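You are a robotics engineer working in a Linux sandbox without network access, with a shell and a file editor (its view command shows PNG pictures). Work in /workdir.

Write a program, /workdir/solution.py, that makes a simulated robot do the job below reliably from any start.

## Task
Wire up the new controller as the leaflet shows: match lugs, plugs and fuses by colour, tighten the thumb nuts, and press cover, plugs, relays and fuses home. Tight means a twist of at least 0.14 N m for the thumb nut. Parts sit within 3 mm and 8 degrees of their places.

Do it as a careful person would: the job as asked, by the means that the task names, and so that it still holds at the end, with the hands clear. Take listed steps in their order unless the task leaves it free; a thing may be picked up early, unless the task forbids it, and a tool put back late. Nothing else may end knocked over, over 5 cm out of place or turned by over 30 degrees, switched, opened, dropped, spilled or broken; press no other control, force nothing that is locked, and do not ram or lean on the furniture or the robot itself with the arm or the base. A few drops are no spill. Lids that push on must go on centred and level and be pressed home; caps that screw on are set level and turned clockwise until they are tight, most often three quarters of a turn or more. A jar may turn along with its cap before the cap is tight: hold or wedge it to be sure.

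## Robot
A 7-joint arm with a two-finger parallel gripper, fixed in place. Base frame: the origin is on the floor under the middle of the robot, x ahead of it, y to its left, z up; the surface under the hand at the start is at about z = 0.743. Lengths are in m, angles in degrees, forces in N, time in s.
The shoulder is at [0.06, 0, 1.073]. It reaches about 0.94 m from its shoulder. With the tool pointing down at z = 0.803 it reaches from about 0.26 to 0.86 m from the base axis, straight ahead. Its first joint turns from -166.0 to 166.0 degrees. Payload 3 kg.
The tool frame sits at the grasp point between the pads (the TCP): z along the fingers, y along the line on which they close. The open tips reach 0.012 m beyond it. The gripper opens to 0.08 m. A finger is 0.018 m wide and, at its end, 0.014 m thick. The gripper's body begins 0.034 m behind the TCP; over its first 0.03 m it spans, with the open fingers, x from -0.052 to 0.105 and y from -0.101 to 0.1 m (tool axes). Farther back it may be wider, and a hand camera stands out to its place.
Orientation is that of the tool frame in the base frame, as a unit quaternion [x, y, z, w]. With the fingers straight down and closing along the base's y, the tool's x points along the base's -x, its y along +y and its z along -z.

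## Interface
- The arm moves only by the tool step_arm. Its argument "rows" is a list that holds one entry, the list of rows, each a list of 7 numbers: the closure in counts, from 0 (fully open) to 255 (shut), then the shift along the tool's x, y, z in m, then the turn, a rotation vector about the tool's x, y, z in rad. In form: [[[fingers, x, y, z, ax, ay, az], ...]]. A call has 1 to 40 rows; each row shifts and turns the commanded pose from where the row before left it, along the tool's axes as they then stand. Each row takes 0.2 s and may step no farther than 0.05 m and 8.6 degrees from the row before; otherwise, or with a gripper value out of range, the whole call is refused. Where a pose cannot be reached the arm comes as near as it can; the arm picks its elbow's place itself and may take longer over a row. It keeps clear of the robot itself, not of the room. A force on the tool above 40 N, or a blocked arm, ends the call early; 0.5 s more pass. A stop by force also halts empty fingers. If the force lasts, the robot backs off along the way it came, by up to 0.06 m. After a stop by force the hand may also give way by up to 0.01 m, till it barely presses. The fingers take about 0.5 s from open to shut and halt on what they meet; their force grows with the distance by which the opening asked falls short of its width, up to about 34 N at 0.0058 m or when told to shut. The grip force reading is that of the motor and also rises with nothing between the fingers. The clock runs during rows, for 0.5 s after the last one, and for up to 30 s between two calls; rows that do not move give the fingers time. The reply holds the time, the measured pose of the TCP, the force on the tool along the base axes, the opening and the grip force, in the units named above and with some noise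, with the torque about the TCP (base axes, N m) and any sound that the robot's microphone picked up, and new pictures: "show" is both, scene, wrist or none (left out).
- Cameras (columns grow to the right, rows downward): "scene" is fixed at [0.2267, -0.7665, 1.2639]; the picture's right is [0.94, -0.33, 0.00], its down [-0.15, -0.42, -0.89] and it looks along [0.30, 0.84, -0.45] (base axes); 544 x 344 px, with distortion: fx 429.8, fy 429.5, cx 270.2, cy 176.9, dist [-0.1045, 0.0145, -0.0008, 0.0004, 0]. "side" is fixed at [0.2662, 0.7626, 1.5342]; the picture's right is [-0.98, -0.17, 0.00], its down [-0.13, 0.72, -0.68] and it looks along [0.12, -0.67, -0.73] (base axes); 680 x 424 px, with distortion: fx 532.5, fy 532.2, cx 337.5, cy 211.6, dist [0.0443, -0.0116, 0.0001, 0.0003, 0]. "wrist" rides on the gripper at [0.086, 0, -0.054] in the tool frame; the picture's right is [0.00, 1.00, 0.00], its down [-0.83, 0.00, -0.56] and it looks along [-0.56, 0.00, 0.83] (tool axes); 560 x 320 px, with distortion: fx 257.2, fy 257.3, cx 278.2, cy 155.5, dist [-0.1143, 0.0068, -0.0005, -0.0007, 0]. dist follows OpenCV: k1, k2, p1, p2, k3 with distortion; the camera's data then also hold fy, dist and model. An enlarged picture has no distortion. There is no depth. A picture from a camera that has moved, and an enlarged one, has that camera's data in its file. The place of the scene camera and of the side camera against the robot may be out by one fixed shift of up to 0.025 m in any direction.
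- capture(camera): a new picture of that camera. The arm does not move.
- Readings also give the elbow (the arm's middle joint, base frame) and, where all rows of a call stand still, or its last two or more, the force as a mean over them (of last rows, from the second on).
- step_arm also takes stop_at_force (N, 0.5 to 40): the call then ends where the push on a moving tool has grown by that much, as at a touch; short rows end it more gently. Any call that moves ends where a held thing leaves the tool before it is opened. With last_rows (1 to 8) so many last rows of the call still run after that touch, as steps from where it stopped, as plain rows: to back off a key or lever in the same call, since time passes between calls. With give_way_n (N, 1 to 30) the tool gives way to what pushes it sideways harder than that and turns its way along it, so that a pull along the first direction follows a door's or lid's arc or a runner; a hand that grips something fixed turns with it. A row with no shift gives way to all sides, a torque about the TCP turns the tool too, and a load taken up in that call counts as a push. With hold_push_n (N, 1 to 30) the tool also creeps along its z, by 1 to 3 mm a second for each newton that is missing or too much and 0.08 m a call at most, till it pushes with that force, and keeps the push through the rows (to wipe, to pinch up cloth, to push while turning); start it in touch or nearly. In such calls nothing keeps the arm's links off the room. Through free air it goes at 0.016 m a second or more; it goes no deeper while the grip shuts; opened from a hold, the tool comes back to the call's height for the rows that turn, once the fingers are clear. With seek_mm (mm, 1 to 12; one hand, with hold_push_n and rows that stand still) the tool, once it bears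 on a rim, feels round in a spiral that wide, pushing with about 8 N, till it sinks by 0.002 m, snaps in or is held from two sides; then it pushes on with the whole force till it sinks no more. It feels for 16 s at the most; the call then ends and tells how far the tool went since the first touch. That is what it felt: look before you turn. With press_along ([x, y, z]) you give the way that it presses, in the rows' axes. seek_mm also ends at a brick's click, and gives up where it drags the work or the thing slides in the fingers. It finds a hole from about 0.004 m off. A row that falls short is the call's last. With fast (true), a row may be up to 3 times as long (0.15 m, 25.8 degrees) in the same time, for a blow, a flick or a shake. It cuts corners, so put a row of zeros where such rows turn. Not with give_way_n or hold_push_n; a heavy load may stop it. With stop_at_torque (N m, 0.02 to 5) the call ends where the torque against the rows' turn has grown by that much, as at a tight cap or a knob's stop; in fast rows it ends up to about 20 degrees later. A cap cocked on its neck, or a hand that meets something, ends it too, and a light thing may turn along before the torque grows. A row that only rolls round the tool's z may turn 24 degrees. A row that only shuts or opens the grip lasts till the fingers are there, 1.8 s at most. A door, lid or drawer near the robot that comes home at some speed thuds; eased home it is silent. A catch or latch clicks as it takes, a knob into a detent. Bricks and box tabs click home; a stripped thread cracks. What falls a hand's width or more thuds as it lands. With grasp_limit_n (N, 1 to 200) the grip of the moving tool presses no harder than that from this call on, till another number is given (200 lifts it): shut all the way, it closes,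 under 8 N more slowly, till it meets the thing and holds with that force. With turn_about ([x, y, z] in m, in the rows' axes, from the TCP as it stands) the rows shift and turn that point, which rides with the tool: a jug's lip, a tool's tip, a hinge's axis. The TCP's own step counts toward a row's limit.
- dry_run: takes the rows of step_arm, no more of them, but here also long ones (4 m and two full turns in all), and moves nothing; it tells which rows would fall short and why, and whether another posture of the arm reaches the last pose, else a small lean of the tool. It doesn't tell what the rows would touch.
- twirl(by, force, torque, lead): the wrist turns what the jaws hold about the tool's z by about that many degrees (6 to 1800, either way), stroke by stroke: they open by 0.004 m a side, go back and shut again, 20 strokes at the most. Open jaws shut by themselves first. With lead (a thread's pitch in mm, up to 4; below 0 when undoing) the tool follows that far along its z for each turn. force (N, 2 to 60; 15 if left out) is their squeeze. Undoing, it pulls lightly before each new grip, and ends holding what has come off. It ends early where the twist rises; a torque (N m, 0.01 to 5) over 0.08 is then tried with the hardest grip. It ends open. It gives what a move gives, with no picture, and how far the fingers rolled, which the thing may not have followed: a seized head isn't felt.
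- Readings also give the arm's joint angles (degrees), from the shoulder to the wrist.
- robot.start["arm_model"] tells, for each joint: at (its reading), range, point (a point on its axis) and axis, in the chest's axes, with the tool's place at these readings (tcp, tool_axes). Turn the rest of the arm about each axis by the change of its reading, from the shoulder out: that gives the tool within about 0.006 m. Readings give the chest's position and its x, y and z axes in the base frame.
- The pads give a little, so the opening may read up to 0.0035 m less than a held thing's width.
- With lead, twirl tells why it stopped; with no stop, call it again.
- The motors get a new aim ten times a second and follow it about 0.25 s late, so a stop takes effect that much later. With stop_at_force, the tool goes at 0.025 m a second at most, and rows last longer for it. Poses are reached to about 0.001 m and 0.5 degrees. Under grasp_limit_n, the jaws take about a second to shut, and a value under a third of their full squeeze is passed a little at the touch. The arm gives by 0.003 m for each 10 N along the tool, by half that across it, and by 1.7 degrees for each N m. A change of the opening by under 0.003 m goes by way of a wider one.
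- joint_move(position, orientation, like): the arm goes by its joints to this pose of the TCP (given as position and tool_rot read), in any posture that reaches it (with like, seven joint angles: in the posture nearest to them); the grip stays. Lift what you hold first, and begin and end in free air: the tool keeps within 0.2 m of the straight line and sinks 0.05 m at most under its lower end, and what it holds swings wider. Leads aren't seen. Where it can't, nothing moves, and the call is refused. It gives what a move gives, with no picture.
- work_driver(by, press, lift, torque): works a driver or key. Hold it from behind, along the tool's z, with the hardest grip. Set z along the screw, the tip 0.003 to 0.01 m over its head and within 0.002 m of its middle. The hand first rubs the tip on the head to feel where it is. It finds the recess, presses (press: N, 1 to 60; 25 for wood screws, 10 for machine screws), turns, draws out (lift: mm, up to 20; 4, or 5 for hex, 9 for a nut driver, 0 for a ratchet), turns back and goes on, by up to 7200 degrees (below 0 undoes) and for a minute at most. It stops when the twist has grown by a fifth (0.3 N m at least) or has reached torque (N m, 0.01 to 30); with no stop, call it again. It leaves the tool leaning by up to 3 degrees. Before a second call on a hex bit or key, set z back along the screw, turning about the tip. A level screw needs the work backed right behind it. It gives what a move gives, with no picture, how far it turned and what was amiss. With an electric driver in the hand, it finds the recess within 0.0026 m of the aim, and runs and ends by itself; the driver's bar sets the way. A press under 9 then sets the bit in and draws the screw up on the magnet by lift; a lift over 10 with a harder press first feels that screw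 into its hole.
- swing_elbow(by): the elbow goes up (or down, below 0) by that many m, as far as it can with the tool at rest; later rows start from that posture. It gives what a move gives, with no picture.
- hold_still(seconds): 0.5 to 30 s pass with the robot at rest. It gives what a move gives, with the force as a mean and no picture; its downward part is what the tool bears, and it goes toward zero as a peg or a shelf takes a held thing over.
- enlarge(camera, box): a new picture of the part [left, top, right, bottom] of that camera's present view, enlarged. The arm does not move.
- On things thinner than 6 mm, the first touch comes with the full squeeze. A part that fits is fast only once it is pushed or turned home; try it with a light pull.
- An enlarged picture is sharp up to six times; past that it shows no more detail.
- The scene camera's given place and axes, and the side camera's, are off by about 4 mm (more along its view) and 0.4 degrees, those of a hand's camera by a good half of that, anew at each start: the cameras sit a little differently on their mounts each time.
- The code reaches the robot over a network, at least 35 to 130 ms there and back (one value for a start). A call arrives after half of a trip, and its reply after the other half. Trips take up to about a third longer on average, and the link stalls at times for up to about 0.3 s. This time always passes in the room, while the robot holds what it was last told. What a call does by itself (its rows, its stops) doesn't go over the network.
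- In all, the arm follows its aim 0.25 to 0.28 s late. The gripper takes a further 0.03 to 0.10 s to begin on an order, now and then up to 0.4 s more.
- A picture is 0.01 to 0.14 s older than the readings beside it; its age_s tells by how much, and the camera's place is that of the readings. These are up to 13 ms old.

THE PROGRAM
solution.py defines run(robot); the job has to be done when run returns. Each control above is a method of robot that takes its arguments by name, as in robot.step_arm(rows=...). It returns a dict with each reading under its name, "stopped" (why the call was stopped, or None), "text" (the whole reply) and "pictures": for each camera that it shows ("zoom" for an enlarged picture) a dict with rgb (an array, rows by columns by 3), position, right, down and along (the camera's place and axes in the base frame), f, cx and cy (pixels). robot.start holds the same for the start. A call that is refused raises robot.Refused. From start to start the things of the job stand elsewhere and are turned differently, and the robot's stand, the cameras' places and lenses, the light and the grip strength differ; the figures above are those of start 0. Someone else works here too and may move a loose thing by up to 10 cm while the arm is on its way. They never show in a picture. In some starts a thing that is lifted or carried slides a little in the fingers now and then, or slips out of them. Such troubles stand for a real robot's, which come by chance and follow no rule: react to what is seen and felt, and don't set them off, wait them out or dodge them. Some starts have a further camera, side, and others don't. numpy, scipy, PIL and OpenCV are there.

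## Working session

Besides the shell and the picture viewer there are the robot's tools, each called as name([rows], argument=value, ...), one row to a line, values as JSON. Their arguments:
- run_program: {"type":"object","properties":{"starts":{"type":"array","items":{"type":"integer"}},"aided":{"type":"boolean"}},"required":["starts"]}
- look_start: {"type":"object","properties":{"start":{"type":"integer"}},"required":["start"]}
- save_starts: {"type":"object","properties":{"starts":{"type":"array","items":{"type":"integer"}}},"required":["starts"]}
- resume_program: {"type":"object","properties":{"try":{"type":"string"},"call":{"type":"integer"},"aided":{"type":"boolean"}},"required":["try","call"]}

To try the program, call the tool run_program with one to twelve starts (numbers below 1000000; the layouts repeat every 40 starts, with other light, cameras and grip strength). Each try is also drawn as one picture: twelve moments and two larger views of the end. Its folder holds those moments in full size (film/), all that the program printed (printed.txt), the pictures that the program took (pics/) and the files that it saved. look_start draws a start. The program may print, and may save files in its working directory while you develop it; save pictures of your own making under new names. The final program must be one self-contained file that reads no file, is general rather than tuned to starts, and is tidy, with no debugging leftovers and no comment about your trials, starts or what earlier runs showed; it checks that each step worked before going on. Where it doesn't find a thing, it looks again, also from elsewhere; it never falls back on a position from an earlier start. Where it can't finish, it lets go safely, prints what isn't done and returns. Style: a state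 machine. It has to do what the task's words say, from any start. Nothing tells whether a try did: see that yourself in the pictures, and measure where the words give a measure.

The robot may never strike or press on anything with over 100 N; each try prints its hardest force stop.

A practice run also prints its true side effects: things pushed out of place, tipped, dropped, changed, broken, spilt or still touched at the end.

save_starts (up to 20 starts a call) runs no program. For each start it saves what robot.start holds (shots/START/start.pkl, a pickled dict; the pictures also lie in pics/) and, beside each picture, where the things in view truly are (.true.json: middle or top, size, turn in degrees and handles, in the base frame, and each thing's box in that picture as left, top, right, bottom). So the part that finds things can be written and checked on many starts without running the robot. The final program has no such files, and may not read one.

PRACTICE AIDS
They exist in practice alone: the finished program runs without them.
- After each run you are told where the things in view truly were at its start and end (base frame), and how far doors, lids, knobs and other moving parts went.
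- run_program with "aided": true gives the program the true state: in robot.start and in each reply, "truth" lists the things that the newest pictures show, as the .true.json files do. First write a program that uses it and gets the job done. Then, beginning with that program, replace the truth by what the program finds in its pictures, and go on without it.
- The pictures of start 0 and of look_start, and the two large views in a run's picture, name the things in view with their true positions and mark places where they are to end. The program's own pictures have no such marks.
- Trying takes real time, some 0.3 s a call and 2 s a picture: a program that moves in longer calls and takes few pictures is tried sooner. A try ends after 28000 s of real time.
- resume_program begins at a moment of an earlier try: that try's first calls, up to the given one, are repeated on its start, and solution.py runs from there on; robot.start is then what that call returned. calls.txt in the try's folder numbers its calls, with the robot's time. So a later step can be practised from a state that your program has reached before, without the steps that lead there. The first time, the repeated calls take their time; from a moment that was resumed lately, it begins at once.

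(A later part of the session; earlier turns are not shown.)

```bash
cd /workdir && tail -c +28900 src/50_kinds.py; cat src/45_plan.py
```

```text
   shape, faces, blob, thickness = RELAY, RELAY_FACES, Shape([box(29, 29, 28.5)], spacing=6), 29.0
    tumbles = is_keyed = True
    rests = [shift(0, 0, z) for z in (14.5, 25, 30)]
    nests = [shift(nest) @ shift(0, 0, 14.5) for nest in RELAY_NESTS]
    stances = [np.eye(4)] + [turn(axis, angle) for axis in (X, Y) for angle in (-90, 90)]
    tumbled_lookalikes = [turn(v, 1) for v in Rotation.create_group("O").as_rotvec(degrees=True)]
    haunts = [(0, 290)]
    holds = [hold for axis in (X, Y) for hold in both_ways((30.4, 28.2, 28), axis, range(0, 360, 5), [(0, 0, 2)])]
    most_roll, most_lean = 8.0, 53.0
    carrying_height = 85.0

    def __init__(self, number):
        super().__init__(f"relay {number + 1}", "black", shift(RELAY_SOCKETS[number]) @ shift(0, 0, 14.8))


class Fuse(Part):
    shape, faces, blob, thickness = FUSE, FUSE_FACES, Shape([box(29, 8, 22)], spacing=4), 13.0
    tumbles = True
    rests = [shift(0, 0, 27), shift(0, 0, 4.5) @ turn(X, 90), shift(0, 0, 14) @ turn(X, 45), shift(0, 0, 14) @ turn(Y, 90)]
    nests = [shift(nest) @ shift(0, 0, 12) for nest in FUSE_NESTS]
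    stances = [turn(X, 90), turn(Y, 90), turn(X, 180)]
    symmetries = [np.eye(4), turn(Z, 180)]
    tumbled_lookalikes = [np.eye(4), turn(X, 180)]
    haunts = [(0, 190)]
    holds = [*both_ways((29, 8, 22), X, range(0, 360, 5), [(0, 0, 1), (0, 0, 6)]),
             *both_ways((29, 8.4, 22), Y, range(0, 360, 10), [(0, 0, 5)]),
             *both_ways((24, 2.5, (-23, 11)), Z, range(0, 360, 15), [(0, 0, -6)], cost=2, final=False)]
    most_roll, most_lean = 8.0, 53.0
    carrying_height = 85.0

    def __init__(self, colour):
        super().__init__(f"{colour} fuse", colour, shift(FUSE_HOLDERS[colour]) @ shift(0, 0, 11.5) @ turn(Z, 90))
# --------------------------------------------------------------------------- choosing a grip

# hand: the hand's pose; held: where the part will sit in the hand; doubt: by how much more its width may be off.
Grip = collections.namedtuple("Grip", "cost hand held width doubt opening final")
# turned: by how much the hand should turn on the way so that a wire uncoils, or None.
Goal = collections.namedtuple("Goal", "cost pose turned is_seat")
Route = collections.namedtuple("Route", "cost grip goal")


def lean_of(hands):
    return np.degrees(np.arccos(np.clip(-hands[..., 2, 2], -1, 1)))


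class Hold:
    """The grips on one portion of a part that close along one axis: at some angles about it, with the pads at some points.

    A hold that is not final serves only to bring the part to a place where it is easier to take.
    """

    def __init__(self, portion, axis, angles, pads, cost=0.0, final=True, width=None):
        self.points = grid(*[np.linspace(*span(extent), 9) for extent in portion])
        extent = np.ptp(self.points, axis=0)
        self.width = width or float(extent @ np.abs(axis))
        self.area = extent.prod() / (extent @ np.abs(axis))
        ways = [apply(turn(axis, angle), Y if axis[2] else -Z) for angle in angles]
        self.hands = np.array([frame(pad, np.cross(axis, way), way) @ shift(0, 0, -3) for way in ways for pad in pads])
        self.cost, self.final = cost, final


def both_ways(portion, axis, *details, **options):
    return [Hold(portion, side * axis, *details, **options) for side in (-1, 1)]


class Planner:
    """Finds a grip that is clear of everything and within reach, where the part lies and where it is to go."""

    LEAST_PAD_AREA = 28.0
    DETOUR = 8.0
    DRAG, RAKE = 32.0, 20.0

    def __init__(self, arm, terrain, part):
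        self.arm, self.terrain, self.part = arm, terrain, part
        self.near, self.wide = terrain.relief(1), terrain.relief(3)
        self.known = {}

    def best_route(self, pose, aside):
        """Straight to the part's seat if that goes well; else, or if it is only in the way, to a stopover.

        Where room is short the fingers may close askew and, as a last resort, feel their way down among loose things.
        """
        routes, stopovers = [], None
        level, sloping = [(None, 0)], [(roll, 0) for roll in (0, -14, 14)]
        skewed = list(itertools.product((None, -14, 14), (-45, -30, -15, 15, 30, 45)))
        for slants, bold in ((level, False), (sloping, False), (skewed, False), (sloping + skewed, True)):
            if bold:
                if routes or not self.part.setbacks:
                    break
                self.near = cv2.dilate(self.terrain.fixed, disc(3))
            grips = self.grips(pose, slants)
            if not aside:
                routes += self.to_seat(grips, self.part.coil)
            if grips and not any(route.cost < 4 + self.DETOUR for route in routes):
                stopovers = stopovers or self.part.stopovers(self, pose, aside)
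                routes += self.route(grips, stopovers, 53)
            if any(route.cost < 12 + self.DETOUR for route in routes):
                break
        return min(routes, key=lambda route: route.cost, default=None)

    def to_seat(self, grips, turned=None):
        return self.route([grip for grip in grips if grip.final], [Goal(0.0, self.part.seat, turned, True)], self.part.most_lean)

    def strain(self, hand):
        """A cost that grows as the hand's pose brings a joint near its limit; infinite if it is out of reach."""
        key = tuple(np.rint(hand[:3] * (20, 20, 20, 0.1)).ravel())
            margin = min(self.arm.margin(hand), self.arm.margin(lifted(hand, 50)) + 2)
            self.known[key] = max(0.0, 20 - margin) / 8 if margin > 3 else np.inf

    def grips(self, pose, slants=((None, 0),)):
        """All ways to take the part at this pose. A slant is the closing line's slope (None: about level) and its skew."""
        return [grip for twin, hold, slant in itertools.product(self.part.symmetries, self.part.holds, slants)
                for grip in self.grips_of_hold(pose @ twin, hold, *slant)]

    def grips_of_hold(self, pose, hold, roll, skew):
        across = (pose @ hold.hands[0])[:3, 1]
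        slope = 90 - angle_between(across, Z)
        askew = slope - (np.clip(slope, -self.part.most_roll, self.part.most_roll) if roll is None else roll)
        aligned = placed(turn(Z, skew) @ turn(unit(np.cross(across, Z)), -askew) @ pose, pose[:3, 3])
        hands = aligned @ hold.hands
        hands = hands[lean_of(hands) < 53]
        if abs(askew) > 36 or not len(hands):
            return []
        body = apply(pose, hold.points)
        spanned, off_centre = np.full(len(hands), max(hold.width, np.ptp(body @ hands[0, :3, 1]))), np.zeros(len(hands))
        if skew:
            local = (np.vstack([body[::4], apply(pose, self.part.shape.points[::3])]) - hands[:, None, :3, 3]) @ hands[:, :3, :3]
            between = (np.abs(local[..., 0]) < 10.3) & (local[..., 2] < 13)
            left, right = (np.max(side * local[..., 1], axis=1, where=between, initial=0) for side in (-1, 1))
            spanned, off_centre = left + right, (right - left) / 2
        hands[:, :3, 3] += off_centre[:, None] * hands[:, :3, 1]
        hands[:, 2, 3] += np.maximum(0, self.terrain.intrusion(self.near, hands, spanned + 3) + 0.9)
        crowding = np.clip(self.terrain.intrusion(self.wide, hands, spanned + 9), 0, 10)
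        slack = 4 + sum(2.5 * (self.terrain.intrusion(self.near, hands, spanned + more) < 0) for more in (8, 12))
        local = (body - hands[:, None, :3, 3]) @ hands[:, :3, :3]
        area = hold.area * (ramp(np.abs(local[..., 0]), 10.3, 7.3) * ramp(np.abs(local[..., 2] - 3), 10.2, 8.2)).mean(axis=1)
        cost = hold.cost + 250 / (area + 1) + 0.3 * crowding + 0.15 * abs(askew) + 0.1 * abs(skew) + 0.03 * lean_of(hands)
        cost += self.part.pinch_cost(hands) + 4 * self.part.times_tried(hands)
        final = hold.final and not skew and (abs(askew) < 26 or self.part.tumbles)
        return [Grip(cost[i], hands[i], shift(0, off_centre[i], 0) @ inverse(hands[i]) @ aligned, hold.width,
                     0.3 * np.hypot(askew, skew), spanned[i] + slack[i], final)
                for i in np.flatnonzero(area > self.LEAST_PAD_AREA)]

    def route(self, grips, goals, most_lean):
        """The best pair of grip and goal, as a list of one route or none."""
        options = []
        holds = np.array([inverse(grip.held) for grip in grips]).reshape(-1, 4, 4)
        openings = np.array([grip.width + 4 for grip in grips])
        for goal in goals:
            hands = goal.pose @ holds
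            index = np.flatnonzero((lean_of(hands) < most_lean) & (np.abs(hands[:, 2, 1]) < self.part.most_slope))
            index = index[self.terrain.intrusion(self.terrain.fixed, hands[index], openings[index]) < (-0.5 if goal.is_seat else 2.5)]
            crowding = np.clip(self.terrain.intrusion(self.wide, hands[index], openings[index]) + 2, 0, 12)
            for i, cost in zip(index, goal.cost + 0.3 * crowding + 2 * lean_of(hands[index]) / most_lean):
                if goal.turned is not None:
                    cost += 14 * (abs(self.arm.attitude(hands[i])[1] - self.arm.attitude(grips[i].hand)[1] - goal.turned) > 150)
                options.append(Route(grips[i].cost + cost, grips[i], goal))
        best = Route(np.inf, None, None)
        for cost, grip, goal in sorted(options, key=lambda route: route.cost):
            if cost >= best.cost:
                break
            cost += self.strain(grip.hand) + self.strain(goal.pose @ inverse(grip.held))
            if cost < best.cost:
                best = Route(cost, grip, goal)
        return [best] if best.grip else []

    def way_out(self, pose):
        """The level direction in which the part is most easily drawn towards open ground."""
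        terrain, room = self.terrain, self.terrain.room(6)

        def hindrance(way):
            swept = apply(pose, self.part.shape.points[::4]) + np.linspace(4 * way, self.DRAG * way, 8)[:, None]
            blocked = terrain.read(terrain.fixed, swept) > swept[..., 2] + 1.5
            return 1000 * blocked.mean() - min(40, terrain.read(room, swept[-1].mean(axis=0))) + CHANCE.uniform(0, 5)

        return min(circle(1, 0, 16), key=hindrance)

    def rake(self, pose, way):
        """The hand's first and last pose for pushing the part about that way with an edge of the shut fingertips, or None."""
        corners = apply(pose, self.part.blob.corners)
        top = np.r_[corners[:, :2].mean(axis=0), corners[:, 2].max()]
        for depth, lean, angle in itertools.product((8, 6, 4), (0, 25, 45), sorted(range(-60, 61, 5), key=abs)):
            ahead = apply(turn(Z, angle), way)
            behind = ((top - corners) @ ahead).max() + 1.5 + depth * np.tan(np.radians(lean))
            hand = hand_pose(top - behind * ahead - depth * Z, heading(ahead), lean) @ shift(8.8, 0, -12.2)
            stroke = np.linspace(hand, shift(self.RAKE * ahead) @ hand, 5)
            blocked = max(*self.terrain.intrusion(self.near, stroke[:1], 1), *self.terrain.intrusion(self.terrain.fixed, stroke, 1))
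            if blocked < -0.5 and not self.part.times_tried(hand) and self.strain(hand) < 1.5:
                return hand, stroke[-1]
        return None

    def touch_point(self, pose, way):
        """The hand's pose with the shut fingertips on top of the part, from which they can draw it that way, or None."""
        corners = apply(pose, self.part.blob.corners)
        top = np.r_[corners[:, :2].mean(axis=0), corners[:, 2].max()]
        offsets = sorted(grid(range(-9, 10, 3), range(-9, 10, 3), [12.2]), key=lambda offset: norm(offset + 3 * way))
        hands = np.array([hand_pose(top + offset, yaw) for offset in offsets for yaw in range(0, 360, 15)])
        relief = cv2.dilate(self.terrain.fixed, disc(7))
        for by in np.linspace(0, self.DRAG, 5):
            hands = hands[self.terrain.intrusion(relief, shift(by * way) @ hands, 1) < -0.5]
        return next((hand for hand in hands if self.strain(hand) < 1.5), None)
```

```bash
cd /workdir && cat src/30_arm.py; cat dev/tracer.py; tail -30 solution.py
```

```text
# --------------------------------------------------------------------------- the arm

class Setback(Exception):
    """A step did not work out; the state machine decides what follows."""


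def hand_pose(position, yaw, lean=0.0):
    """Fingers down, the camera on the side opposite to the heading `yaw`; a lean lifts the camera."""
    return shift(position) @ turn(Z, yaw) @ turn(Y, lean) @ DOWN


def lifted(pose, by):
    return shift(0, 0, by) @ pose


def at_least(pose, height):
    return lifted(pose, max(0.0, height - pose[2, 3]))


def trespass(pose):
    """How far the hand, at a pose in the base frame, reaches into the room that the robot keeps around itself."""
    points = apply(pose, BODY_POINTS)
    return float(np.minimum(185 - points[:, 0], 190 - np.abs(points[:, 1])).max())


class Linkage:
    """The arm's joints, to tell beforehand how comfortably a pose is reached."""

    def __init__(self, start):
        model = start["arm_model"]
        axes, tool = np.array(start["chest axes"]), np.array(model["tool_axes"])
        chest = frame(1000 * np.array(start["chest position"]), axes[0], axes[2])
        self.points = apply(chest, 1000 * np.array(model["point"]))
        self.axes = unit(np.array(model["axis"]) @ chest[:3, :3].T)
        self.tool = chest @ frame(1000 * np.array(model["tcp"]), tool[0], tool[2])
        self.rest, self.limits = np.array(model["at"]), np.array(model["range"], float)
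        self.limits[3, 1] += 20  # Close to its base, the arm swings its elbow out instead of folding further.

    def forward(self, joints):
        turns = Rotation.from_rotvec(self.axes * np.radians(joints - self.rest)[:, None]).as_matrix()
        rotation, offset, points, axes = np.eye(3), np.zeros(3), [], []
        for point, axis, step in zip(self.points, self.axes, turns):
            points.append(rotation @ point + offset)
            axes.append(rotation @ axis)
            rotation = rotation @ step
            offset = points[-1] - rotation @ point
        tip = rotation @ self.tool[:3, 3] + offset
        return tip, rotation @ self.tool[:3, :3], np.hstack([np.cross(axes, tip - points) / 300, axes]).T

    def margin(self, pose, roll):
        """Degrees left to the nearest joint limit at this pose in the base frame; below 0 if out of reach."""
        joints = np.array([heading(pose[:3, 3]), 25.0, 0.0, 115.0, 0.0, 45.0, -roll])
        for _ in range(25):
            tip, rotation, slope = self.forward(joints)
            room = np.minimum(joints - self.limits[:, 0], self.limits[:, 1] - joints)
            error = np.r_[(pose[:3, 3] - tip) / 300, Rotation.from_matrix(pose[:3, :3] @ rotation.T).as_rotvec()]
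            if norm(error) < 0.002:
                return float(min(*room, joints[3] - 24, 80 - abs(joints[4]), 60 - abs(joints[2]), 5 - trespass(pose) / 2))
            freedom = np.array([1, 1, 0.3, 1, 1, np.clip(room[5] / 30, 0.1, 1), 1])
            slope = slope * freedom
            step = np.degrees(freedom * (slope.T @ np.linalg.solve(slope @ slope.T + 1e-3 * np.eye(6), error)))
            joints += step * min(1.0, 20 / np.abs(step).max())
        return -90.0


class Arm:
    """Moves the hand and takes its pictures, in the board frame."""

    TRAVEL_HEIGHT = 95.0
    ROW_UNITS = np.repeat([0.001, np.pi / 180], 3)

    def __init__(self, robot):
        self.robot = robot
        self.mount = Mount()
        self.linkage = Linkage(robot.start)
        self.reply = robot.start
        self.opening = 80.0
        self.scenery, self.pops, self.has_snapped = [], [], False
        self.base_aim = self.base_pose
        self.lens = robot.start["pictures"]["wrist"]
        self.camera_offsets = [self.camera_offset(View(self.lens, self.mount))]

    # ---- readings

    @property
    def base_pose(self):
        pose = shift(1000 * np.array(self.reply["position"]))
        pose[:3, :3] = Rotation.from_quat(self.reply["tool_rot"]).as_matrix()
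        return pose

    @property
    def pose(self):
        return self.mount.to_work @ self.base_pose

    @property
    def aim(self):
        return self.mount.to_work @ self.base_aim

    @property
    def width(self):
        return 1000 * self.reply["width"]

    @property
    def force(self):
        return self.mount.to_work[:3, :3] @ self.reply.get("mean force", self.reply["wrist_force"])

    @property
    def roll(self):
        """The last joint's angle; it grows as the hand turns clockwise."""
        return self.reply["joint angles"][6]

    def bearing(self, point):
        """The heading from the robot to the point."""
        return heading(np.asarray(point)[:2] - self.mount.to_work[:2, 3])

    def attitude(self, pose):
        """The pose's lean, as a rotation vector, and its yaw, counted the way that the wrist can go."""
        lean = unit(np.cross(-Z, pose[:3, 2])) * angle_between(-Z, pose[:3, 2])
        middle = self.bearing(pose[:3, 3]) - self.linkage.limits[6].mean()
        return lean, middle + wrap(heading(-(turn(lean, -1) @ pose)[:3, 0]) - middle)

    def margin(self, pose):
        roll = self.attitude(pose)[1] - self.bearing(pose[:3, 3])
        return self.linkage.margin(inverse(self.mount.to_work) @ pose, roll)

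    def cramp(self, pose):
        """By how much the hand at this pose is too close to the robot to turn freely."""
        pose = inverse(self.mount.to_work) @ pose
        return max(0.0, 1.3 * trespass(pose), 350 - norm(apply(pose, -210 * Z) - self.linkage.points[1]))

    def clear_of_robot(self, pose):
        return shift(self.cramp(pose) * apply(turn(Z, self.bearing(pose[:3, 3])), X)) @ pose

    # ---- moves

    def take_reply(self, reply, aim=None):
        """Notes the readings and the sounds. Tells whether the call ran to its end."""
        self.reply = reply
        is_whole = not (reply["stopped"] or any(name.startswith("out of reach") for name in reply))
        self.base_aim = inverse(self.mount.to_work) @ aim if is_whole and aim is not None else self.base_pose
        for sound in re.findall("snap|pop", str(reply.get("heard"))):
            self.has_snapped = sound == "snap"
            self.pops += [self.pose[:3, 3]] * (sound == "pop")
        return is_whole

    def follow(self, *poses, step=48.0, sweep=8.4, opening=None, **options):
        """Goes through the poses in straight lines. Gives the reason if the robot stopped early."""
        if opening is not None:
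            self.opening = float(np.clip(opening, 0, 80))
        closure = round(255 * (1 - self.opening / 80))
        path, rows = [self.aim], []
        for begin, end in zip((self.aim, *poses), poses):
            distance, angle = gap(begin, end)
            count = int(np.ceil(max(distance / step, angle / sweep, 1)))
            for i in range(count):
                change = untwist(inverse(path[-1]) @ blend(begin, end, (i + 1) / count))
                row = np.round(change * self.ROW_UNITS, 4)
                rows.append([closure, *row.tolist()])
                path.append(path[-1] @ twist(row / self.ROW_UNITS))
        drifts = "hold_push_n" in options or "give_way_n" in options
        for first in range(0, len(rows), 40):
            part = rows[first:first + 40]
            if not self.take_reply(self.robot.step_arm(rows=[part], **options), None if drifts else path[first + len(part)]):
                break
        return self.reply["stopped"]

    def move(self, *poses, **options):
        stopped = self.follow(*poses, **options)
        if stopped:
            raise Setback(stopped)

    def stay(self, rows=1, **options):
        return self.follow(*[self.aim] * rows, **options)

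    def touch(self, target, force, step=2.5):
        """Goes slowly towards the target. Tells whether it met something on the way."""
        return bool(self.follow(target, step=step, stop_at_force=force))

    def grasp(self):
        """Shuts the fingers softly, so that they meet the thing without a jolt, and then ever harder."""
        for limit in (7, 16, 200):
            self.stay(opening=0, grasp_limit_n=limit)

    def let_go(self, slack, rise=30):
        self.stay(opening=self.width + slack)
        self.move(lifted(self.aim, rise), step=10)

    def travel(self, target, height=TRAVEL_HEIGHT, **options):
        """Goes up, across and down to the target. The wrist turns well away from the robot, the way that its range allows."""
        begin, end = at_least(self.aim, height), at_least(target, height)
        (lean0, yaw0), (lean1, yaw1) = self.attitude(begin), self.attitude(end)
        yaw0 += 360 * round((self.bearing(begin[:3, 3]) - self.roll - yaw0) / 360)
        count = int(np.ceil(max(gap(begin, end)[0] / (0.98 * options.get("step", 48.0)), 1,
                                np.hypot(yaw1 - yaw0, norm(lean1 - lean0)) / (0.9 * options.get("sweep", 8.4)))))
        way = [placed(turn(lean0 + s * (lean1 - lean0), 1) @ hand_pose(0 * Z, yaw0 + s * (yaw1 - yaw0)),
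                      begin[:3, 3] + s * (end[:3, 3] - begin[:3, 3])) for s in np.linspace(0, 1, count + 1)]
        way = [self.aim, begin, *map(self.clear_of_robot, way * (count > 2)), end, target]
        self.move(*[pose for last, pose in zip(way, way[1:]) if max(gap(last, pose)) > 1], target, **options)
        if not self.is_at(target):
            self.base_aim = self.base_pose
            self.move(target, target)
        if not self.is_at(target):
            self.base_aim = self.base_pose
            raise Setback("the arm fell short of its goal")

    def is_at(self, target):
        distance, angle = gap(self.pose, target)
        return distance < 5 and angle < 2.5

    def unwind(self, point, most_twist=80):
        """Turns the shoulder back, high over the bench, if it has twisted into a posture with less room."""
        joints = np.array([heading(apply(inverse(self.mount.to_work), point)), 0.0, 0.0, 135.0, 0.0, 45.0, 0.0])
        tip, rotation, _ = self.linkage.forward(joints)
        for _ in range(2):
            if abs(self.reply["joint angles"][2]) < most_twist:
                return
            self.travel(lifted(self.mount.to_work @ frame(tip, rotation[:, 0], rotation[:, 2]), -30))
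            with contextlib.suppress(self.robot.Refused):
                self.take_reply(self.robot.joint_move(position=(tip / 1000).tolist(), like=joints.tolist(),
                                                      orientation=Rotation.from_matrix(rotation).as_quat().tolist()))

    def settle(self, target, step=8):
        """Goes to the target, then takes out most of what is left between it and the measured pose."""
        self.move(target, step=step)
        for _ in range(2):
            distance, angle = gap(self.pose, target)
            if distance < 0.9 and angle < 0.8:
                return
            self.base_aim = blend(self.base_aim, self.base_pose, 0.9 if distance > 2 else 0.6)
            self.move(target)

    def press(self, direction, force, **options):
        self.stay(8, hold_push_n=force, press_along=np.round(direction @ self.aim[:3, :3], 4).tolist(), **options)

    def seek(self, direction, force):
        """Presses along the direction, feeling round for the way in."""
        self.press(direction, force, seek_mm=3)

    def is_held_back(self, direction):
        """Eases off and pulls very lightly along the direction. Tells whether what the fingers hold resists."""
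        begin, push, way = self.pose, self.force @ direction, 0.0
        for _ in range(14):
            self.follow(*[shift((0.4 + 0.14 * max(push, 0)) * direction) @ self.aim] * 4)
            push, way = self.force @ direction, (self.pose - begin)[:3, 3] @ direction
            if push < -2.5 or way > 1.5:
                break
        self.base_aim = self.base_pose
        return push < -2.5 and way < 1.5

    def roll_to(self, roll, **options):
        """Turns the hand quickly about its own axis. Gives the reason if the robot stopped early."""
        by = roll - self.roll
        steps = np.linspace(0, by, int(abs(by) / 23.5) + 2)[1:]
        return self.follow(*[self.aim @ turn(Z, angle) for angle in steps], sweep=23.9, **options)

    # ---- pictures

    def camera_offset(self, view):
        """How far the hand's place by the picture's data lies from its place by the last reading."""
        return (view.given @ inverse(CAMERA) - self.base_pose)[:3, 3]

    def viewpoint(self, point, yaw, lean, distance):
        """The hand's pose from which the camera sees the point, clear of the fingers."""
        pose = hand_pose(0 * Z, yaw, lean)
        return placed(pose, point - apply(pose @ CAMERA, distance * unit([0, -0.15, 1])))

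    def outlook(self, point, yaw, lean, distance):
        """The viewpoint within reach, and clear of the leaflet's stand, that is most like the one asked for."""
        turned = wrap(self.bearing(point) - yaw)
        for less, share in sorted(itertools.product((0, 13, 26, 40, 55, -15, -30), (0, 0.3, 0.6, 1)),
                                  key=lambda change: abs(change[0]) + 45 * change[1]):
            pose = self.viewpoint(point, yaw + share * turned, lean - less, distance)
            has_room = LEAFLET.depth(pose[:3, 3] + circle(110, 35, 8)).min() > 0 and self.cramp(pose) < 40
            if has_room and self.margin(at_least(pose, self.TRAVEL_HEIGHT)) > 3:
                return pose
        raise Setback("no view of the place is within reach")

    def look(self, point, field, exact=True):
        """An enlarged picture, about `field` wide at the point. An exact one is taken with the arm at rest."""
        local = apply(inverse(self.pose @ CAMERA), point)
        flat = local[:2] / max(local[2], 1.0)
        k1 = 0.0 if self.lens.get("dist") is None else self.lens["dist"][0]
        middle = self.lens["f"] * flat * (1 + k1 * min(flat @ flat, 1.5)) + (self.lens["cx"], self.lens["cy"])
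        size = np.array(self.lens["rgb"].shape[1::-1])
        half = size / 2 * np.clip(self.lens["f"] * field / norm(local) / size[0], 1 / 6, 1)
        middle = np.clip(middle, half, size - half)
        cut = np.rint(np.r_[middle - half, middle + half]).astype(int).tolist()
        restless = False
        for _ in range(3):
            if exact and restless:
                self.stay()
            picture = self.robot.enlarge(camera="wrist", box=cut)["pictures"]["zoom"]
            view = View(picture, self.mount, hand_shapes(self.pose, self.width) + self.scenery)
            offset = self.camera_offset(view)
            usual = np.median(self.camera_offsets, axis=0)
            self.camera_offsets.append(offset)
            restless = norm(offset - usual) > 0.6
            if not (exact and restless):
                break
        view.given[:3, 3] -= usual if restless else (usual + offset) / 2
        view.hand = self.pose
        return view
import pickle,time,sys as _sys
np.set_printoptions(suppress=True,precision=2,linewidth=170)
LOG=open('log.pkl','wb'); NCALL=[0]; T0=time.time(); NV=[0]
_OUT=_sys.stdout; _sys.stdout=open('trace.txt','w',buffering=1)
TIME_LIMIT=2400; SKIP_AFTER=10
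class Counted:
    def __init__(s,r): s._r=r; s.start=r.start; s.Refused=r.Refused
    def __getattr__(s,n):
        f=getattr(s._r,n)
        def g(**kw):
            NCALL[0]+=1; s.kw={k:v for k,v in kw.items() if k!='rows'}; s.name=n
            return f(**kw)
        return g
_init=Arm.__init__
def _i(self,robot):
    r=Counted(robot)
    if RESUME: r.start={**RESUME['start'],**{k:v for k,v in robot.start.items() if k not in ('pictures','arm_model')}}; NCALL[0]=RESUME['n']; r.start['pictures']['wrist']['rgb']=np.zeros(RESUME['shape'],np.uint8)
    _init(self,r)
    st={k:v for k,v in r.start.items() if k!='pictures'}; st['pictures']={'wrist':{k:v for k,v in r.start['pictures']['wrist'].items() if k!='rgb'}}
    pickle.dump(dict(kind='start',n=0,start=st,shape=r.start['pictures']['wrist']['rgb'].shape),LOG)
RESUME=None
Arm.__init__=_i
def _where():
    f=_sys._getframe(2); o=[]
    while f and len(o)<2:
        if f.f_code.co_name not in ('follow','move','stay','run','<module>','_run_code','_run_module_as_main','_l','g','<genexpr>'): o.append(f.f_code.co_name)
        f=f.f_back
    return '<'.join(o)
_take=Arm.take_reply
STD=('clock','position','tool_rot','wrist_force','torque','width','finger_force','joint angles','elbow','chest ','joints allow','stops so far')
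def _t(self,reply,aim=None):
    r=_take(self,reply,aim); lean,yaw=self.attitude(self.pose)
    ex=[l for l in reply['text'].split('\n') if not l.startswith(STD)]
    print(f"  #{NCALL[0]} t{reply['clock']:.0f} {_where()} p{np.round(self.pose[:3,3],1)} y{yaw:.0f} l{norm(lean):.0f} d{np.round((self.pose-self.aim)[:3,3],1)} F{np.round(self.force,1)} w{self.width:.1f}/{reply['finger_force']:.0f}",' | '.join(ex))
    pickle.dump(dict(kind='move',n=NCALL[0],reply={k:v for k,v in reply.items() if k!='pictures'},pose=self.pose,aim=self.aim,kw=self.robot.kw,opening=self.opening,mount=dict(self.mount.__dict__)),LOG); LOG.flush()
    return r
Arm.take_reply=_t
_look=Arm.look
def _l(self,point,field,exact=True):
    v=_look(self,point,field,exact)
    print(f'  #{NCALL[0]} view {NV[0]} {_where()} at {np.round(point)}'); v.number=NV[0]; NV[0]+=1
    pickle.dump(dict(kind='view',n=NCALL[0],number=v.number,where=_where(),point=np.array(point),pose=self.pose,width=self.width,given=v.given,f=v.f,centre=v.centre,mount=dict(self.mount.__dict__),png=cv2.imencode('.jpg',v.rgb[:,:,::-1].astype(np.uint8),[cv2.IMWRITE_JPEG_QUALITY,98,cv2.IMWRITE_JPEG_SAMPLING_FACTOR,cv2.IMWRITE_JPEG_SAMPLING_FACTOR_444])[1].tobytes()),LOG); LOG.flush()
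    return v
Arm.look=_l
_fit=fit
def fit(shape,guess,views,*a,**k):
    p,q=_fit(shape,guess,views,*a,**k); who=_sys._getframe(1).f_code.co_name
    if who=='<genexpr>': who=_sys._getframe(2).f_code.co_name
    if shape is not BOARD and who not in ('best_fit','any_pose_in','pose_near_stud','fitted'): print(f'   fit {who} q{q:.2f} at{np.round(p[:3,3],1)} moved{np.round(np.r_[(p-guess)[:3,3],untwist(p@inverse(guess))[3:]],1)}')
    return p,q
def _pq(who,p,q): print(f'   fit {who} q{q:.2f} at{np.round(p[:3,3],1)} x{np.round(p[:3,0],2)} z{np.round(p[:3,2],2)}')
_bf=best_fit
def best_fit(fits):
    p,q=_bf(fits); _pq(_sys._getframe(1).f_code.co_name,p,q); return p,q
_ap=Part.any_pose_in
def _a(self,views,rough):
    p,q=_ap(self,views,rough); _pq('any_pose_in',p,q); return p,q
Part.any_pose_in=_a
_br=Planner.best_route
def _b(self,pose,aside):
    r=_br(self,pose,aside); arm=self.arm
    if not r: print('   route none'); return r
    g=r.grip; h=r.goal.pose@inverse(g.held); f=lambda h:f"y{arm.attitude(h)[1]:.0f} l{lean_of(h)*(1 if h[2,0]>=0 else -1):.0f} m{arm.margin(h):.0f}"
    print(f"   route cost {r.cost:.1f} w{g.width:.0f}/{g.opening:.0f} {f(g.hand)} -> {'seat' if r.goal.is_seat else np.round(r.goal.pose[:3,3])} {f(h)} coil {self.part.coil and round(self.part.coil)}")
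    return r
Planner.best_route=_b
PARTKEYS=('done','was_put_in','last_seen','lost_at','coil','tried_hands','setbacks','times_moved','times_in_the_way','is_fast','misses','is_kinked')
def _wrapstate(n):
    f=getattr(Job,n)
    def g(self):
        if n not in ('next_part','carry','review'): print(f'== {n} {self.part.name if self.part else ""} (after call {NCALL[0]}, cpu {time.process_time():.0f})')
        pickle.dump(dict(kind='state',n=NCALL[0],state=n,done=[p.name for p in self.parts if p.done],parts={p.name:{k:v for k,v in p.__dict__.items() if k in PARTKEYS} for p in self.parts},
            part=self.part and self.part.name,held=self.held,partpose=self.pose,goal=self.goal and tuple(self.goal),grip=self.grip and tuple(self.grip),offsets=self.arm.camera_offsets[-12:],
            aside=self.aside,coil=self.part and self.part.coil,wide=self.wide and self.wide.number,views=[v.number for v in self.views]),LOG)
        if self.arm.reply['clock']>TIME_LIMIT and n=='next_part': print('OUT OF TIME'); return self.finish
        if n=='next_part':
            for p in [p for p in self.parts if not p.done and (p.setbacks>SKIP_AFTER or getattr(p,'unseen',0)>1)]:
                print('SKIPPED',p.name); gone=[p]+[q for q in self.parts if getattr(q,'lug',None) is p]
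                self.parts=[q for q in self.parts if q not in gone]; self.pressed_in=[q for q in self.pressed_in if q not in gone]
                for q in self.parts: q.relies_on=[r for r in q.relies_on if r not in gone]
        try: return f(self)
        except Setback as e:
            if 'nowhere' in str(e): self.part.unseen=getattr(self.part,'unseen',0)+1
            raise
    g.__name__=n; setattr(Job,n,g)
for n in ('next_part','review','search','plan','approach','pick_up','carry','put_in','set_down','check','recover','final_check','finish','drag','put_back','mend','undo'):
    if hasattr(Job,n): _wrapstate(n)
_ji0=Job.__init__
def _j0(self,robot):
    _ji0(self,robot)
    if RESUME:
        self.arm.mount.__dict__.update(RESUME['mount']); self.arm.camera_offsets=RESUME['offsets']; self.arm.opening=RESUME['opening']
        self.arm.base_aim=inverse(self.arm.mount.to_work)@RESUME['aim']
        for p in self.parts: p.__dict__.update(RESUME['parts'].get(p.name,{}))
        self.find_board=self.next_part
        if RESUME['state'] in ('carry','put_in','check','set_down','search'):
            self.turn_to([p for p in self.parts if p.name==RESUME['part']][0],RESUME['aside']); self.held=RESUME['held']; self.pose=RESUME['partpose']; self.find_board=getattr(self,RESUME['state'])
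            if RESUME['grip']: self.grip=Grip(*RESUME['grip']); self.goal=Goal(*RESUME['goal'])
Job.__init__=_j0
_run=run
def run(robot):
    try: _run(robot)
    except Exception:
        import traceback; traceback.print_exc(file=_sys.stdout); raise
Job.__init__=_j0
_run=run
def run(robot):
    try: _run(robot)
    except Exception:
        import traceback; traceback.print_exc(file=_sys.stdout); raise



_ji=Job.__init__
def _j(self,robot):
    _ji(self,robot); self.pressed_in=self.parts=[p for p in self.parts if p.name=='cover']; self.drops=1
    self.rng=np.random.default_rng(int(1e4*abs(robot.start['wrist_force'][0])+1e5*robot.start['position'][0]))
Job.__init__=_j
_ci=Cover.identify
def _c(self,arm,*a):
    p,v=_ci(self,arm,*a)
    if p is not None: print('   COVER base',np.round(apply(inverse(arm.mount.to_work)@p,-12*Z),1),np.round(p[:3,2],2))
    return p,v
Cover.identify=_c
_pi=Job.put_in
def put_in(self):
    if self.drops:
        self.drops-=1; a=self.arm
        a.travel(shift(self.rng.uniform(0,40),self.rng.uniform(0,120),18)@a.aim@turn(Z,self.rng.uniform(-25,25)),height=0); a.stay(opening=70); a.move(lifted(a.aim,20)); a.stay(opening=0)
        raise Setback('scripted drop')
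    return _pi(self)
Job.put_in=put_in
TIME_LIMIT=330
```

run_program(starts=[162,160,153,178,167,133,161,145])

```text
start 162: the program ran to its end; ended at 480 s after 205 calls; force stops 0; side effects: none; picture: runs/037_start162/film.png
truly, at the start (base frame, m): red power lug middle [0.32, 0.511, 0.749], turned -146.0 degrees; yellow power lug middle [0.297, 0.555, 0.748], turned -44.0 degrees; green power lug middle [0.305, 0.466, 0.75], turned 37.0 degrees; blue power lug middle [0.259, 0.481, 0.749], turned -38.0 degrees; black power lug middle [0.247, 0.443, 0.748], turned -45.0 degrees; thumb nut middle [-0.001, 0.486, 0.75], turned 52.0 degrees; thumb nut middle [0.037, 0.455, 0.75], turned -33.0 degrees; thumb nut middle [0.079, 0.423, 0.75], turned -42.0 degrees; thumb nut middle [0.132, 0.379, 0.75], turned 101.0 degrees; thumb nut middle [0.138, 0.298, 0.75], turned 93.0 degrees; terminal cover middle [0.194, 0.646, 0.752], turned 40.0 degrees; white throttle plug middle [0.532, 0.234, 0.749], turned 44.0 degrees; orange hall plug middle [0.599, 0.23, 0.749], turned 52.0 degrees; purple brake plug middle [0.644, 0.292, 0.749], turned 44.0 degrees; power relay middle [0.071, 0.523, 0.765], turned -45.0 degrees; power relay middle [0.111, 0.483, 0.765], turned -45.0 degrees
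truly, at the end (base frame, m): red power lug middle [0.32, 0.508, 0.749], turned -150.0 degrees; yellow power lug middle [0.297, 0.555, 0.748], turned -44.0 degrees; green power lug middle [0.307, 0.465, 0.748], turned 30.0 degrees; blue power lug middle [0.262, 0.487, 0.749], turned -40.0 degrees; black power lug middle [0.256, 0.462, 0.749], turned -52.0 degrees; thumb nut middle [-0.001, 0.486, 0.75], turned 52.0 degrees; thumb nut middle [0.037, 0.455, 0.75], turned -33.0 degrees; thumb nut middle [0.079, 0.423, 0.75], turned -42.0 degrees; thumb nut middle [0.132, 0.379, 0.75], turned 101.0 degrees; thumb nut middle [0.138, 0.298, 0.75], turned 93.0 degrees; terminal cover middle [0.299, 0.439, 0.766], turned -32.0 degrees; white throttle plug middle [0.532, 0.234, 0.749], turned 44.0 degrees; orange hall plug middle [0.599, 0.23, 0.749], turned 52.0 degrees; purple brake plug middle [0.644, 0.292, 0.749], turned 44.0 degrees; power relay middle [0.071, 0.523, 0.765], turned -45.0 degrees; power relay middle [0.111, 0.483, 0.765], turned -45.0 degrees

start 160: the program ran to its end; ended at 441 s after 194 calls; force stops 2, the hardest at 40 N; side effects: none; picture: runs/037_start160/film.png
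truly, at the start (base frame, m): red power lug middle [0.617, 0.283, 0.749], turned -115.0 degrees; yellow power lug middle [0.568, 0.274, 0.748], turned -90.0 degrees; green power lug middle [0.51, 0.258, 0.748], turned -90.0 degrees; blue power lug middle [0.471, 0.248, 0.748], turned -87.0 degrees; black power lug middle [0.441, 0.16, 0.748], turned -89.0 degrees; thumb nut middle [0.281, 0.379, 0.75], turned -93.0 degrees; thumb nut middle [0.308, 0.342, 0.75], turned -90.0 degrees; thumb nut middle [0.285, 0.272, 0.75], turned -87.0 degrees; thumb nut middle [0.29, 0.229, 0.75], turned -19.0 degrees; thumb nut middle [0.282, 0.092, 0.75], turned 156.0 degrees; terminal cover middle [0.577, 0.38, 0.752], turned -1.0 degrees; white throttle plug middle [0.485, -0.187, 0.749], turned -2.0 degrees; orange hall plug middle [0.55, -0.175, 0.749], turned 5.0 degrees; purple brake plug middle [0.606, -0.206, 0.749], turned 0.0 degrees; power relay middle [0.37, 0.37, 0.765], turned -90.0 degrees; power relay middle [0.373, 0.305, 0.765], turned 178.0 degrees
truly, at the end (base frame, m): red power lug middle [0.617, 0.283, 0.749], turned -115.0 degrees; yellow power lug middle [0.568, 0.274, 0.748], turned -91.0 degrees; green power lug middle [0.51, 0.258, 0.748], turned -90.0 degrees; blue power lug middle [0.485, 0.25, 0.748], turned -92.0 degrees; black power lug middle [0.441, 0.16, 0.748], turned -89.0 degrees; thumb nut middle [0.281, 0.379, 0.75], turned -93.0 degrees; thumb nut middle [0.308, 0.342, 0.75], turned -90.0 degrees; thumb nut middle [0.285, 0.272, 0.75], turned -87.0 degrees; thumb nut middle [0.29, 0.229, 0.75], turned -19.0 degrees; thumb nut middle [0.282, 0.092, 0.75], turned 156.0 degrees; terminal cover middle [0.491, 0.093, 0.762], turned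 71.0 degrees; white throttle plug middle [0.485, -0.187, 0.749], turned -2.0 degrees; orange hall plug middle [0.55, -0.175, 0.749], turned 5.0 degrees; purple brake plug middle [0.606, -0.206, 0.749], turned 0.0 degrees; power relay middle [0.37, 0.37, 0.765], turned -90.0 degrees; power relay middle [0.373, 0.305, 0.765], turned 178.0 degrees

start 153: the program ran to its end; ended at 119 s after 84 calls; force stops 0; side effects: none; picture: runs/037_start153/film.png
truly, at the start (base frame, m): red power lug middle [0.353, 0.55, 0.749], turned -160.0 degrees; yellow power lug middle [0.328, 0.648, 0.748], turned -48.0 degrees; green power lug middle [0.303, 0.557, 0.748], turned -46.0 degrees; blue power lug middle [0.286, 0.525, 0.748], turned -44.0 degrees; black power lug middle [0.284, 0.481, 0.748], turned -46.0 degrees; thumb nut middle [0.036, 0.541, 0.75], turned 49.0 degrees; thumb nut middle [0.098, 0.483, 0.75], turned -145.0 degrees; thumb nut middle [0.076, 0.447, 0.75], turned 161.0 degrees; thumb nut middle [0.162, 0.406, 0.75], turned -35.0 degrees; thumb nut middle [0.111, 0.403, 0.75], turned 51.0 degrees; terminal cover middle [0.237, 0.68, 0.752], turned 43.0 degrees; white throttle plug middle [0.6, 0.251, 0.749], turned 39.0 degrees; orange hall plug middle [0.623, 0.299, 0.749], turned 49.0 degrees; purple brake plug middle [0.669, 0.335, 0.749], turned 48.0 degrees; power relay middle [0.077, 0.593, 0.76], turned -91.0 degrees; power relay middle [0.146, 0.518, 0.765], turned -45.0 degrees
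truly, at the end (base frame, m): red power lug middle [0.353, 0.55, 0.749], turned -160.0 degrees; yellow power lug middle [0.328, 0.648, 0.748], turned -48.0 degrees; green power lug middle [0.303, 0.557, 0.748], turned -46.0 degrees; blue power lug middle [0.286, 0.525, 0.748], turned -44.0 degrees; black power lug middle [0.293, 0.491, 0.748], turned -54.0 degrees; thumb nut middle [0.036, 0.541, 0.75], turned 49.0 degrees; thumb nut middle [0.098, 0.483, 0.75], turned -145.0 degrees; thumb nut middle [0.076, 0.447, 0.75], turned 161.0 degrees; thumb nut middle [0.162, 0.406, 0.75], turned -35.0 degrees; thumb nut middle [0.111, 0.403, 0.75], turned 51.0 degrees; terminal cover middle [0.336, 0.336, 0.777], turned 135.0 degrees; white throttle plug middle [0.6, 0.251, 0.749], turned 39.0 degrees; orange hall plug middle [0.623, 0.299, 0.749], turned 49.0 degrees; purple brake plug middle [0.669, 0.335, 0.749], turned 48.0 degrees; power relay middle [0.077, 0.593, 0.76], turned -91.0 degrees; power relay middle [0.146, 0.518, 0.765], turned -45.0 degrees

start 178: the program ran to its end; ended at 220 s after 148 calls; force stops 1, the hardest at 40 N; side effects: none; picture: runs/037_start178/film.png
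truly, at the start (base frame, m): red power lug middle [0.584, -0.402, 0.748], turned -160.0 degrees; yellow power lug middle [0.554, -0.292, 0.749], turned -158.0 degrees; green power lug middle [0.474, -0.285, 0.748], turned -137.0 degrees; blue power lug middle [0.432, -0.259, 0.748], turned -131.0 degrees; black power lug middle [0.401, -0.237, 0.748], turned -137.0 degrees; thumb nut middle [0.422, -0.014, 0.75], turned -163.0 degrees; thumb nut middle [0.381, -0.035, 0.75], turned -172.0 degrees; thumb nut middle [0.352, -0.074, 0.75], turned -135.0 degrees; thumb nut middle [0.337, -0.114, 0.75], turned -135.0 degrees; thumb nut middle [0.3, -0.086, 0.75], turned 124.0 degrees; terminal cover middle [0.632, -0.187, 0.752], turned -67.0 degrees; white throttle plug middle [0.161, -0.565, 0.749], turned -49.0 degrees; orange hall plug middle [0.188, -0.594, 0.749], turned -47.0 degrees; purple brake plug middle [0.205, -0.63, 0.749], turned -40.0 degrees; power relay middle [0.453, -0.071, 0.765], turned -135.0 degrees; power relay middle [0.412, -0.111, 0.765], turned -135.0 degrees
truly, at the end (base frame, m): red power lug middle [0.584, -0.402, 0.748], turned -160.0 degrees; yellow power lug middle [0.554, -0.292, 0.749], turned -158.0 degrees; green power lug middle [0.474, -0.285, 0.748], turned -137.0 degrees; blue power lug middle [0.432, -0.259, 0.748], turned -131.0 degrees; black power lug middle [0.401, -0.237, 0.748], turned -137.0 degrees; thumb nut middle [0.422, -0.014, 0.75], turned -163.0 degrees; thumb nut middle [0.381, -0.035, 0.75], turned -172.0 degrees; thumb nut middle [0.352, -0.074, 0.75], turned -135.0 degrees; thumb nut middle [0.337, -0.114, 0.75], turned -135.0 degrees; thumb nut middle [0.3, -0.086, 0.75], turned 124.0 degrees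; terminal cover middle [0.329, -0.28, 0.765], turned -121.0 degrees; white throttle plug middle [0.161, -0.565, 0.749], turned -49.0 degrees; orange hall plug middle [0.188, -0.594, 0.749], turned -47.0 degrees; purple brake plug middle [0.205, -0.63, 0.749], turned -40.0 degrees; power relay middle [0.453, -0.071, 0.765], turned -135.0 degrees; power relay middle [0.412, -0.111, 0.765], turned -135.0 degrees

start 167: the program ran to its end; ended at 419 s after 223 calls; force stops 2, the hardest at 40 N; side effects: none; picture: runs/037_start167/film.png
truly, at the start (base frame, m): red power lug middle [0.416, 0.468, 0.748], turned 61.0 degrees; yellow power lug middle [0.396, 0.417, 0.749], turned -17.0 degrees; green power lug middle [0.333, 0.47, 0.748], turned -49.0 degrees; blue power lug middle [0.364, 0.322, 0.748], turned -52.0 degrees; black power lug middle [0.407, 0.328, 0.749], turned 48.0 degrees; thumb nut middle [0.071, 0.398, 0.75], turned -53.0 degrees; thumb nut middle [0.109, 0.354, 0.75], turned -43.0 degrees; thumb nut middle [0.145, 0.385, 0.75], turned 66.0 degrees; thumb nut middle [0.137, 0.328, 0.75], turned -51.0 degrees; thumb nut middle [0.217, 0.258, 0.75], turned 119.0 degrees; terminal cover middle [0.33, 0.696, 0.752], turned 71.0 degrees; white throttle plug middle [0.634, 0.126, 0.749], turned 48.0 degrees; orange hall plug middle [0.669, 0.162, 0.749], turned 43.0 degrees; purple brake plug middle [0.701, 0.236, 0.749], turned 41.0 degrees; power relay middle [0.188, 0.51, 0.76], turned -93.0 degrees; power relay middle [0.182, 0.412, 0.765], turned -45.0 degrees
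truly, at the end (base frame, m): red power lug middle [0.416, 0.468, 0.748], turned 61.0 degrees; yellow power lug middle [0.396, 0.417, 0.749], turned -17.0 degrees; green power lug middle [0.331, 0.472, 0.748], turned -45.0 degrees; blue power lug middle [0.375, 0.338, 0.748], turned -38.0 degrees; black power lug middle [0.408, 0.342, 0.749], turned 102.0 degrees; thumb nut middle [0.071, 0.398, 0.75], turned -53.0 degrees; thumb nut middle [0.109, 0.354, 0.75], turned -43.0 degrees; thumb nut middle [0.145, 0.385, 0.75], turned 66.0 degrees; thumb nut middle [0.137, 0.328, 0.75], turned -51.0 degrees; thumb nut middle [0.217, 0.258, 0.75], turned 119.0 degrees; terminal cover middle [0.385, 0.327, 0.766], turned -50.0 degrees; white throttle plug middle [0.634, 0.126, 0.749], turned 48.0 degrees; orange hall plug middle [0.669, 0.162, 0.749], turned 43.0 degrees; purple brake plug middle [0.701, 0.236, 0.749], turned 41.0 degrees; power relay middle [0.188, 0.51, 0.76], turned -93.0 degrees; power relay middle [0.182, 0.412, 0.765], turned -45.0 degrees

start 133: the program ran to its end; ended at 338 s after 211 calls; force stops 0; side effects: none; picture: runs/037_start133/film.png
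truly, at the start (base frame, m): red power lug middle [0.477, 0.432, 0.749], turned -91.0 degrees; yellow power lug middle [0.416, 0.504, 0.748], turned -42.0 degrees; green power lug middle [0.423, 0.446, 0.748], turned -44.0 degrees; blue power lug middle [0.413, 0.406, 0.748], turned -47.0 degrees; black power lug middle [0.392, 0.375, 0.748], turned -46.0 degrees; thumb nut middle [0.153, 0.415, 0.75], turned -47.0 degrees; thumb nut middle [0.211, 0.379, 0.75], turned -41.0 degrees; thumb nut middle [0.201, 0.318, 0.75], turned -11.0 degrees; thumb nut middle [0.256, 0.313, 0.75], turned 127.0 degrees; thumb nut middle [0.26, 0.254, 0.75], turned -162.0 degrees; terminal cover middle [0.322, 0.578, 0.752], turned -148.0 degrees; white throttle plug middle [0.679, 0.167, 0.749], turned 42.0 degrees; orange hall plug middle [0.741, 0.178, 0.749], turned 47.0 degrees; purple brake plug middle [0.797, 0.218, 0.749], turned 50.0 degrees; power relay middle [0.212, 0.453, 0.765], turned -45.0 degrees; power relay middle [0.252, 0.412, 0.765], turned -45.0 degrees
truly, at the end (base frame, m): red power lug middle [0.477, 0.432, 0.749], turned -91.0 degrees; yellow power lug middle [0.416, 0.504, 0.748], turned -42.0 degrees; green power lug middle [0.423, 0.446, 0.748], turned -44.0 degrees; blue power lug middle [0.413, 0.406, 0.748], turned -47.0 degrees; black power lug middle [0.392, 0.375, 0.748], turned -46.0 degrees; thumb nut middle [0.153, 0.415, 0.75], turned -47.0 degrees; thumb nut middle [0.211, 0.379, 0.75], turned -41.0 degrees; thumb nut middle [0.201, 0.318, 0.75], turned -11.0 degrees; thumb nut middle [0.256, 0.313, 0.75], turned 127.0 degrees; thumb nut middle [0.26, 0.254, 0.75], turned -162.0 degrees; terminal cover middle [0.375, 0.309, 0.774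], turned 111.0 degrees; white throttle plug middle [0.679, 0.167, 0.749], turned 42.0 degrees; orange hall plug middle [0.741, 0.178, 0.749], turned 47.0 degrees; purple brake plug middle [0.797, 0.218, 0.749], turned 50.0 degrees; power relay middle [0.212, 0.453, 0.765], turned -45.0 degrees; power relay middle [0.252, 0.412, 0.765], turned -45.0 degrees

start 161: the program ran to its end; ended at 317 s after 175 calls; force stops 4, the hardest at 40 N; side effects: none; picture: runs/037_start161/film.png
truly, at the start (base frame, m): red power lug middle [0.602, 0.256, 0.748], turned -97.0 degrees; yellow power lug middle [0.573, 0.19, 0.748], turned 79.0 degrees; green power lug middle [0.53, 0.214, 0.748], turned -94.0 degrees; blue power lug middle [0.479, 0.241, 0.748], turned -83.0 degrees; black power lug middle [0.458, 0.076, 0.749], turned -71.0 degrees; thumb nut middle [0.299, 0.387, 0.75], turned -64.0 degrees; thumb nut middle [0.315, 0.335, 0.75], turned -92.0 degrees; thumb nut middle [0.268, 0.31, 0.75], turned -31.0 degrees; thumb nut middle [0.301, 0.256, 0.75], turned -86.0 degrees; thumb nut middle [0.289, 0.209, 0.75], turned -118.0 degrees; terminal cover middle [0.622, 0.416, 0.752], turned -1.0 degrees; white throttle plug middle [0.485, -0.168, 0.749], turned 4.0 degrees; orange hall plug middle [0.534, -0.203, 0.749], turned -4.0 degrees; purple brake plug middle [0.581, -0.178, 0.749], turned 4.0 degrees; power relay middle [0.37, 0.37, 0.765], turned -90.0 degrees; power relay middle [0.431, 0.318, 0.756], turned 90.0 degrees
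truly, at the end (base frame, m): red power lug middle [0.602, 0.256, 0.748], turned -97.0 degrees; yellow power lug middle [0.573, 0.19, 0.748], turned 79.0 degrees; green power lug middle [0.531, 0.215, 0.748], turned -93.0 degrees; blue power lug middle [0.479, 0.241, 0.748], turned -82.0 degrees; black power lug middle [0.472, 0.08, 0.749], turned -82.0 degrees; thumb nut middle [0.299, 0.387, 0.75], turned -64.0 degrees; thumb nut middle [0.315, 0.335, 0.75], turned -92.0 degrees; thumb nut middle [0.268, 0.31, 0.75], turned -31.0 degrees; thumb nut middle [0.301, 0.256, 0.75], turned -86.0 degrees; thumb nut middle [0.289, 0.209, 0.75], turned -118.0 degrees; terminal cover middle [0.441, 0.145, 0.757], turned -92.0 degrees; white throttle plug middle [0.485, -0.168, 0.749], turned 4.0 degrees; orange hall plug middle [0.534, -0.203, 0.749], turned -4.0 degrees; purple brake plug middle [0.581, -0.178, 0.749], turned 4.0 degrees; power relay middle [0.37, 0.37, 0.765], turned -90.0 degrees; power relay middle [0.431, 0.318, 0.756], turned 90.0 degrees

start 145: the program ran to its end; ended at 467 s after 201 calls; force stops 1, the hardest at 40 N; side effects: none; picture: runs/037_start145/film.png
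truly, at the start (base frame, m): red power lug middle [0.391, 0.51, 0.749], turned -145.0 degrees; yellow power lug middle [0.34, 0.568, 0.749], turned 34.0 degrees; green power lug middle [0.321, 0.537, 0.749], turned -54.0 degrees; blue power lug middle [0.316, 0.496, 0.748], turned -43.0 degrees; black power lug middle [0.313, 0.451, 0.748], turned -46.0 degrees; thumb nut middle [0.098, 0.49, 0.75], turned -45.0 degrees; thumb nut middle [0.066, 0.435, 0.75], turned 68.0 degrees; thumb nut middle [0.129, 0.448, 0.75], turned -57.0 degrees; thumb nut middle [0.183, 0.364, 0.75], turned -57.0 degrees; thumb nut middle [0.224, 0.301, 0.75], turned 41.0 degrees; terminal cover middle [0.376, 0.737, 0.752], turned 34.0 degrees; white throttle plug middle [0.619, 0.253, 0.749], turned 51.0 degrees; orange hall plug middle [0.665, 0.265, 0.749], turned 42.0 degrees; purple brake plug middle [0.684, 0.306, 0.749], turned 50.0 degrees; power relay middle [0.141, 0.523, 0.765], turned -45.0 degrees; power relay middle [0.182, 0.483, 0.765], turned -45.0 degrees
truly, at the end (base frame, m): red power lug middle [0.391, 0.51, 0.749], turned -146.0 degrees; yellow power lug middle [0.34, 0.568, 0.749], turned 34.0 degrees; green power lug middle [0.321, 0.537, 0.749], turned -54.0 degrees; blue power lug middle [0.316, 0.496, 0.748], turned -42.0 degrees; black power lug middle [0.313, 0.451, 0.748], turned -46.0 degrees; thumb nut middle [0.098, 0.49, 0.75], turned -45.0 degrees; thumb nut middle [0.066, 0.435, 0.75], turned 68.0 degrees; thumb nut middle [0.129, 0.448, 0.75], turned -57.0 degrees; thumb nut middle [0.183, 0.364, 0.75], turned -57.0 degrees; thumb nut middle [0.224, 0.301, 0.75], turned 41.0 degrees; terminal cover middle [0.421, 0.368, 0.762], turned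 134.0 degrees; white throttle plug middle [0.62, 0.252, 0.749], turned 50.0 degrees; orange hall plug middle [0.665, 0.265, 0.749], turned 42.0 degrees; purple brake plug middle [0.684, 0.306, 0.749], turned 50.0 degrees; power relay middle [0.141, 0.523, 0.765], turned -45.0 degrees; power relay middle [0.182, 0.483, 0.765], turned -45.0 degrees
```

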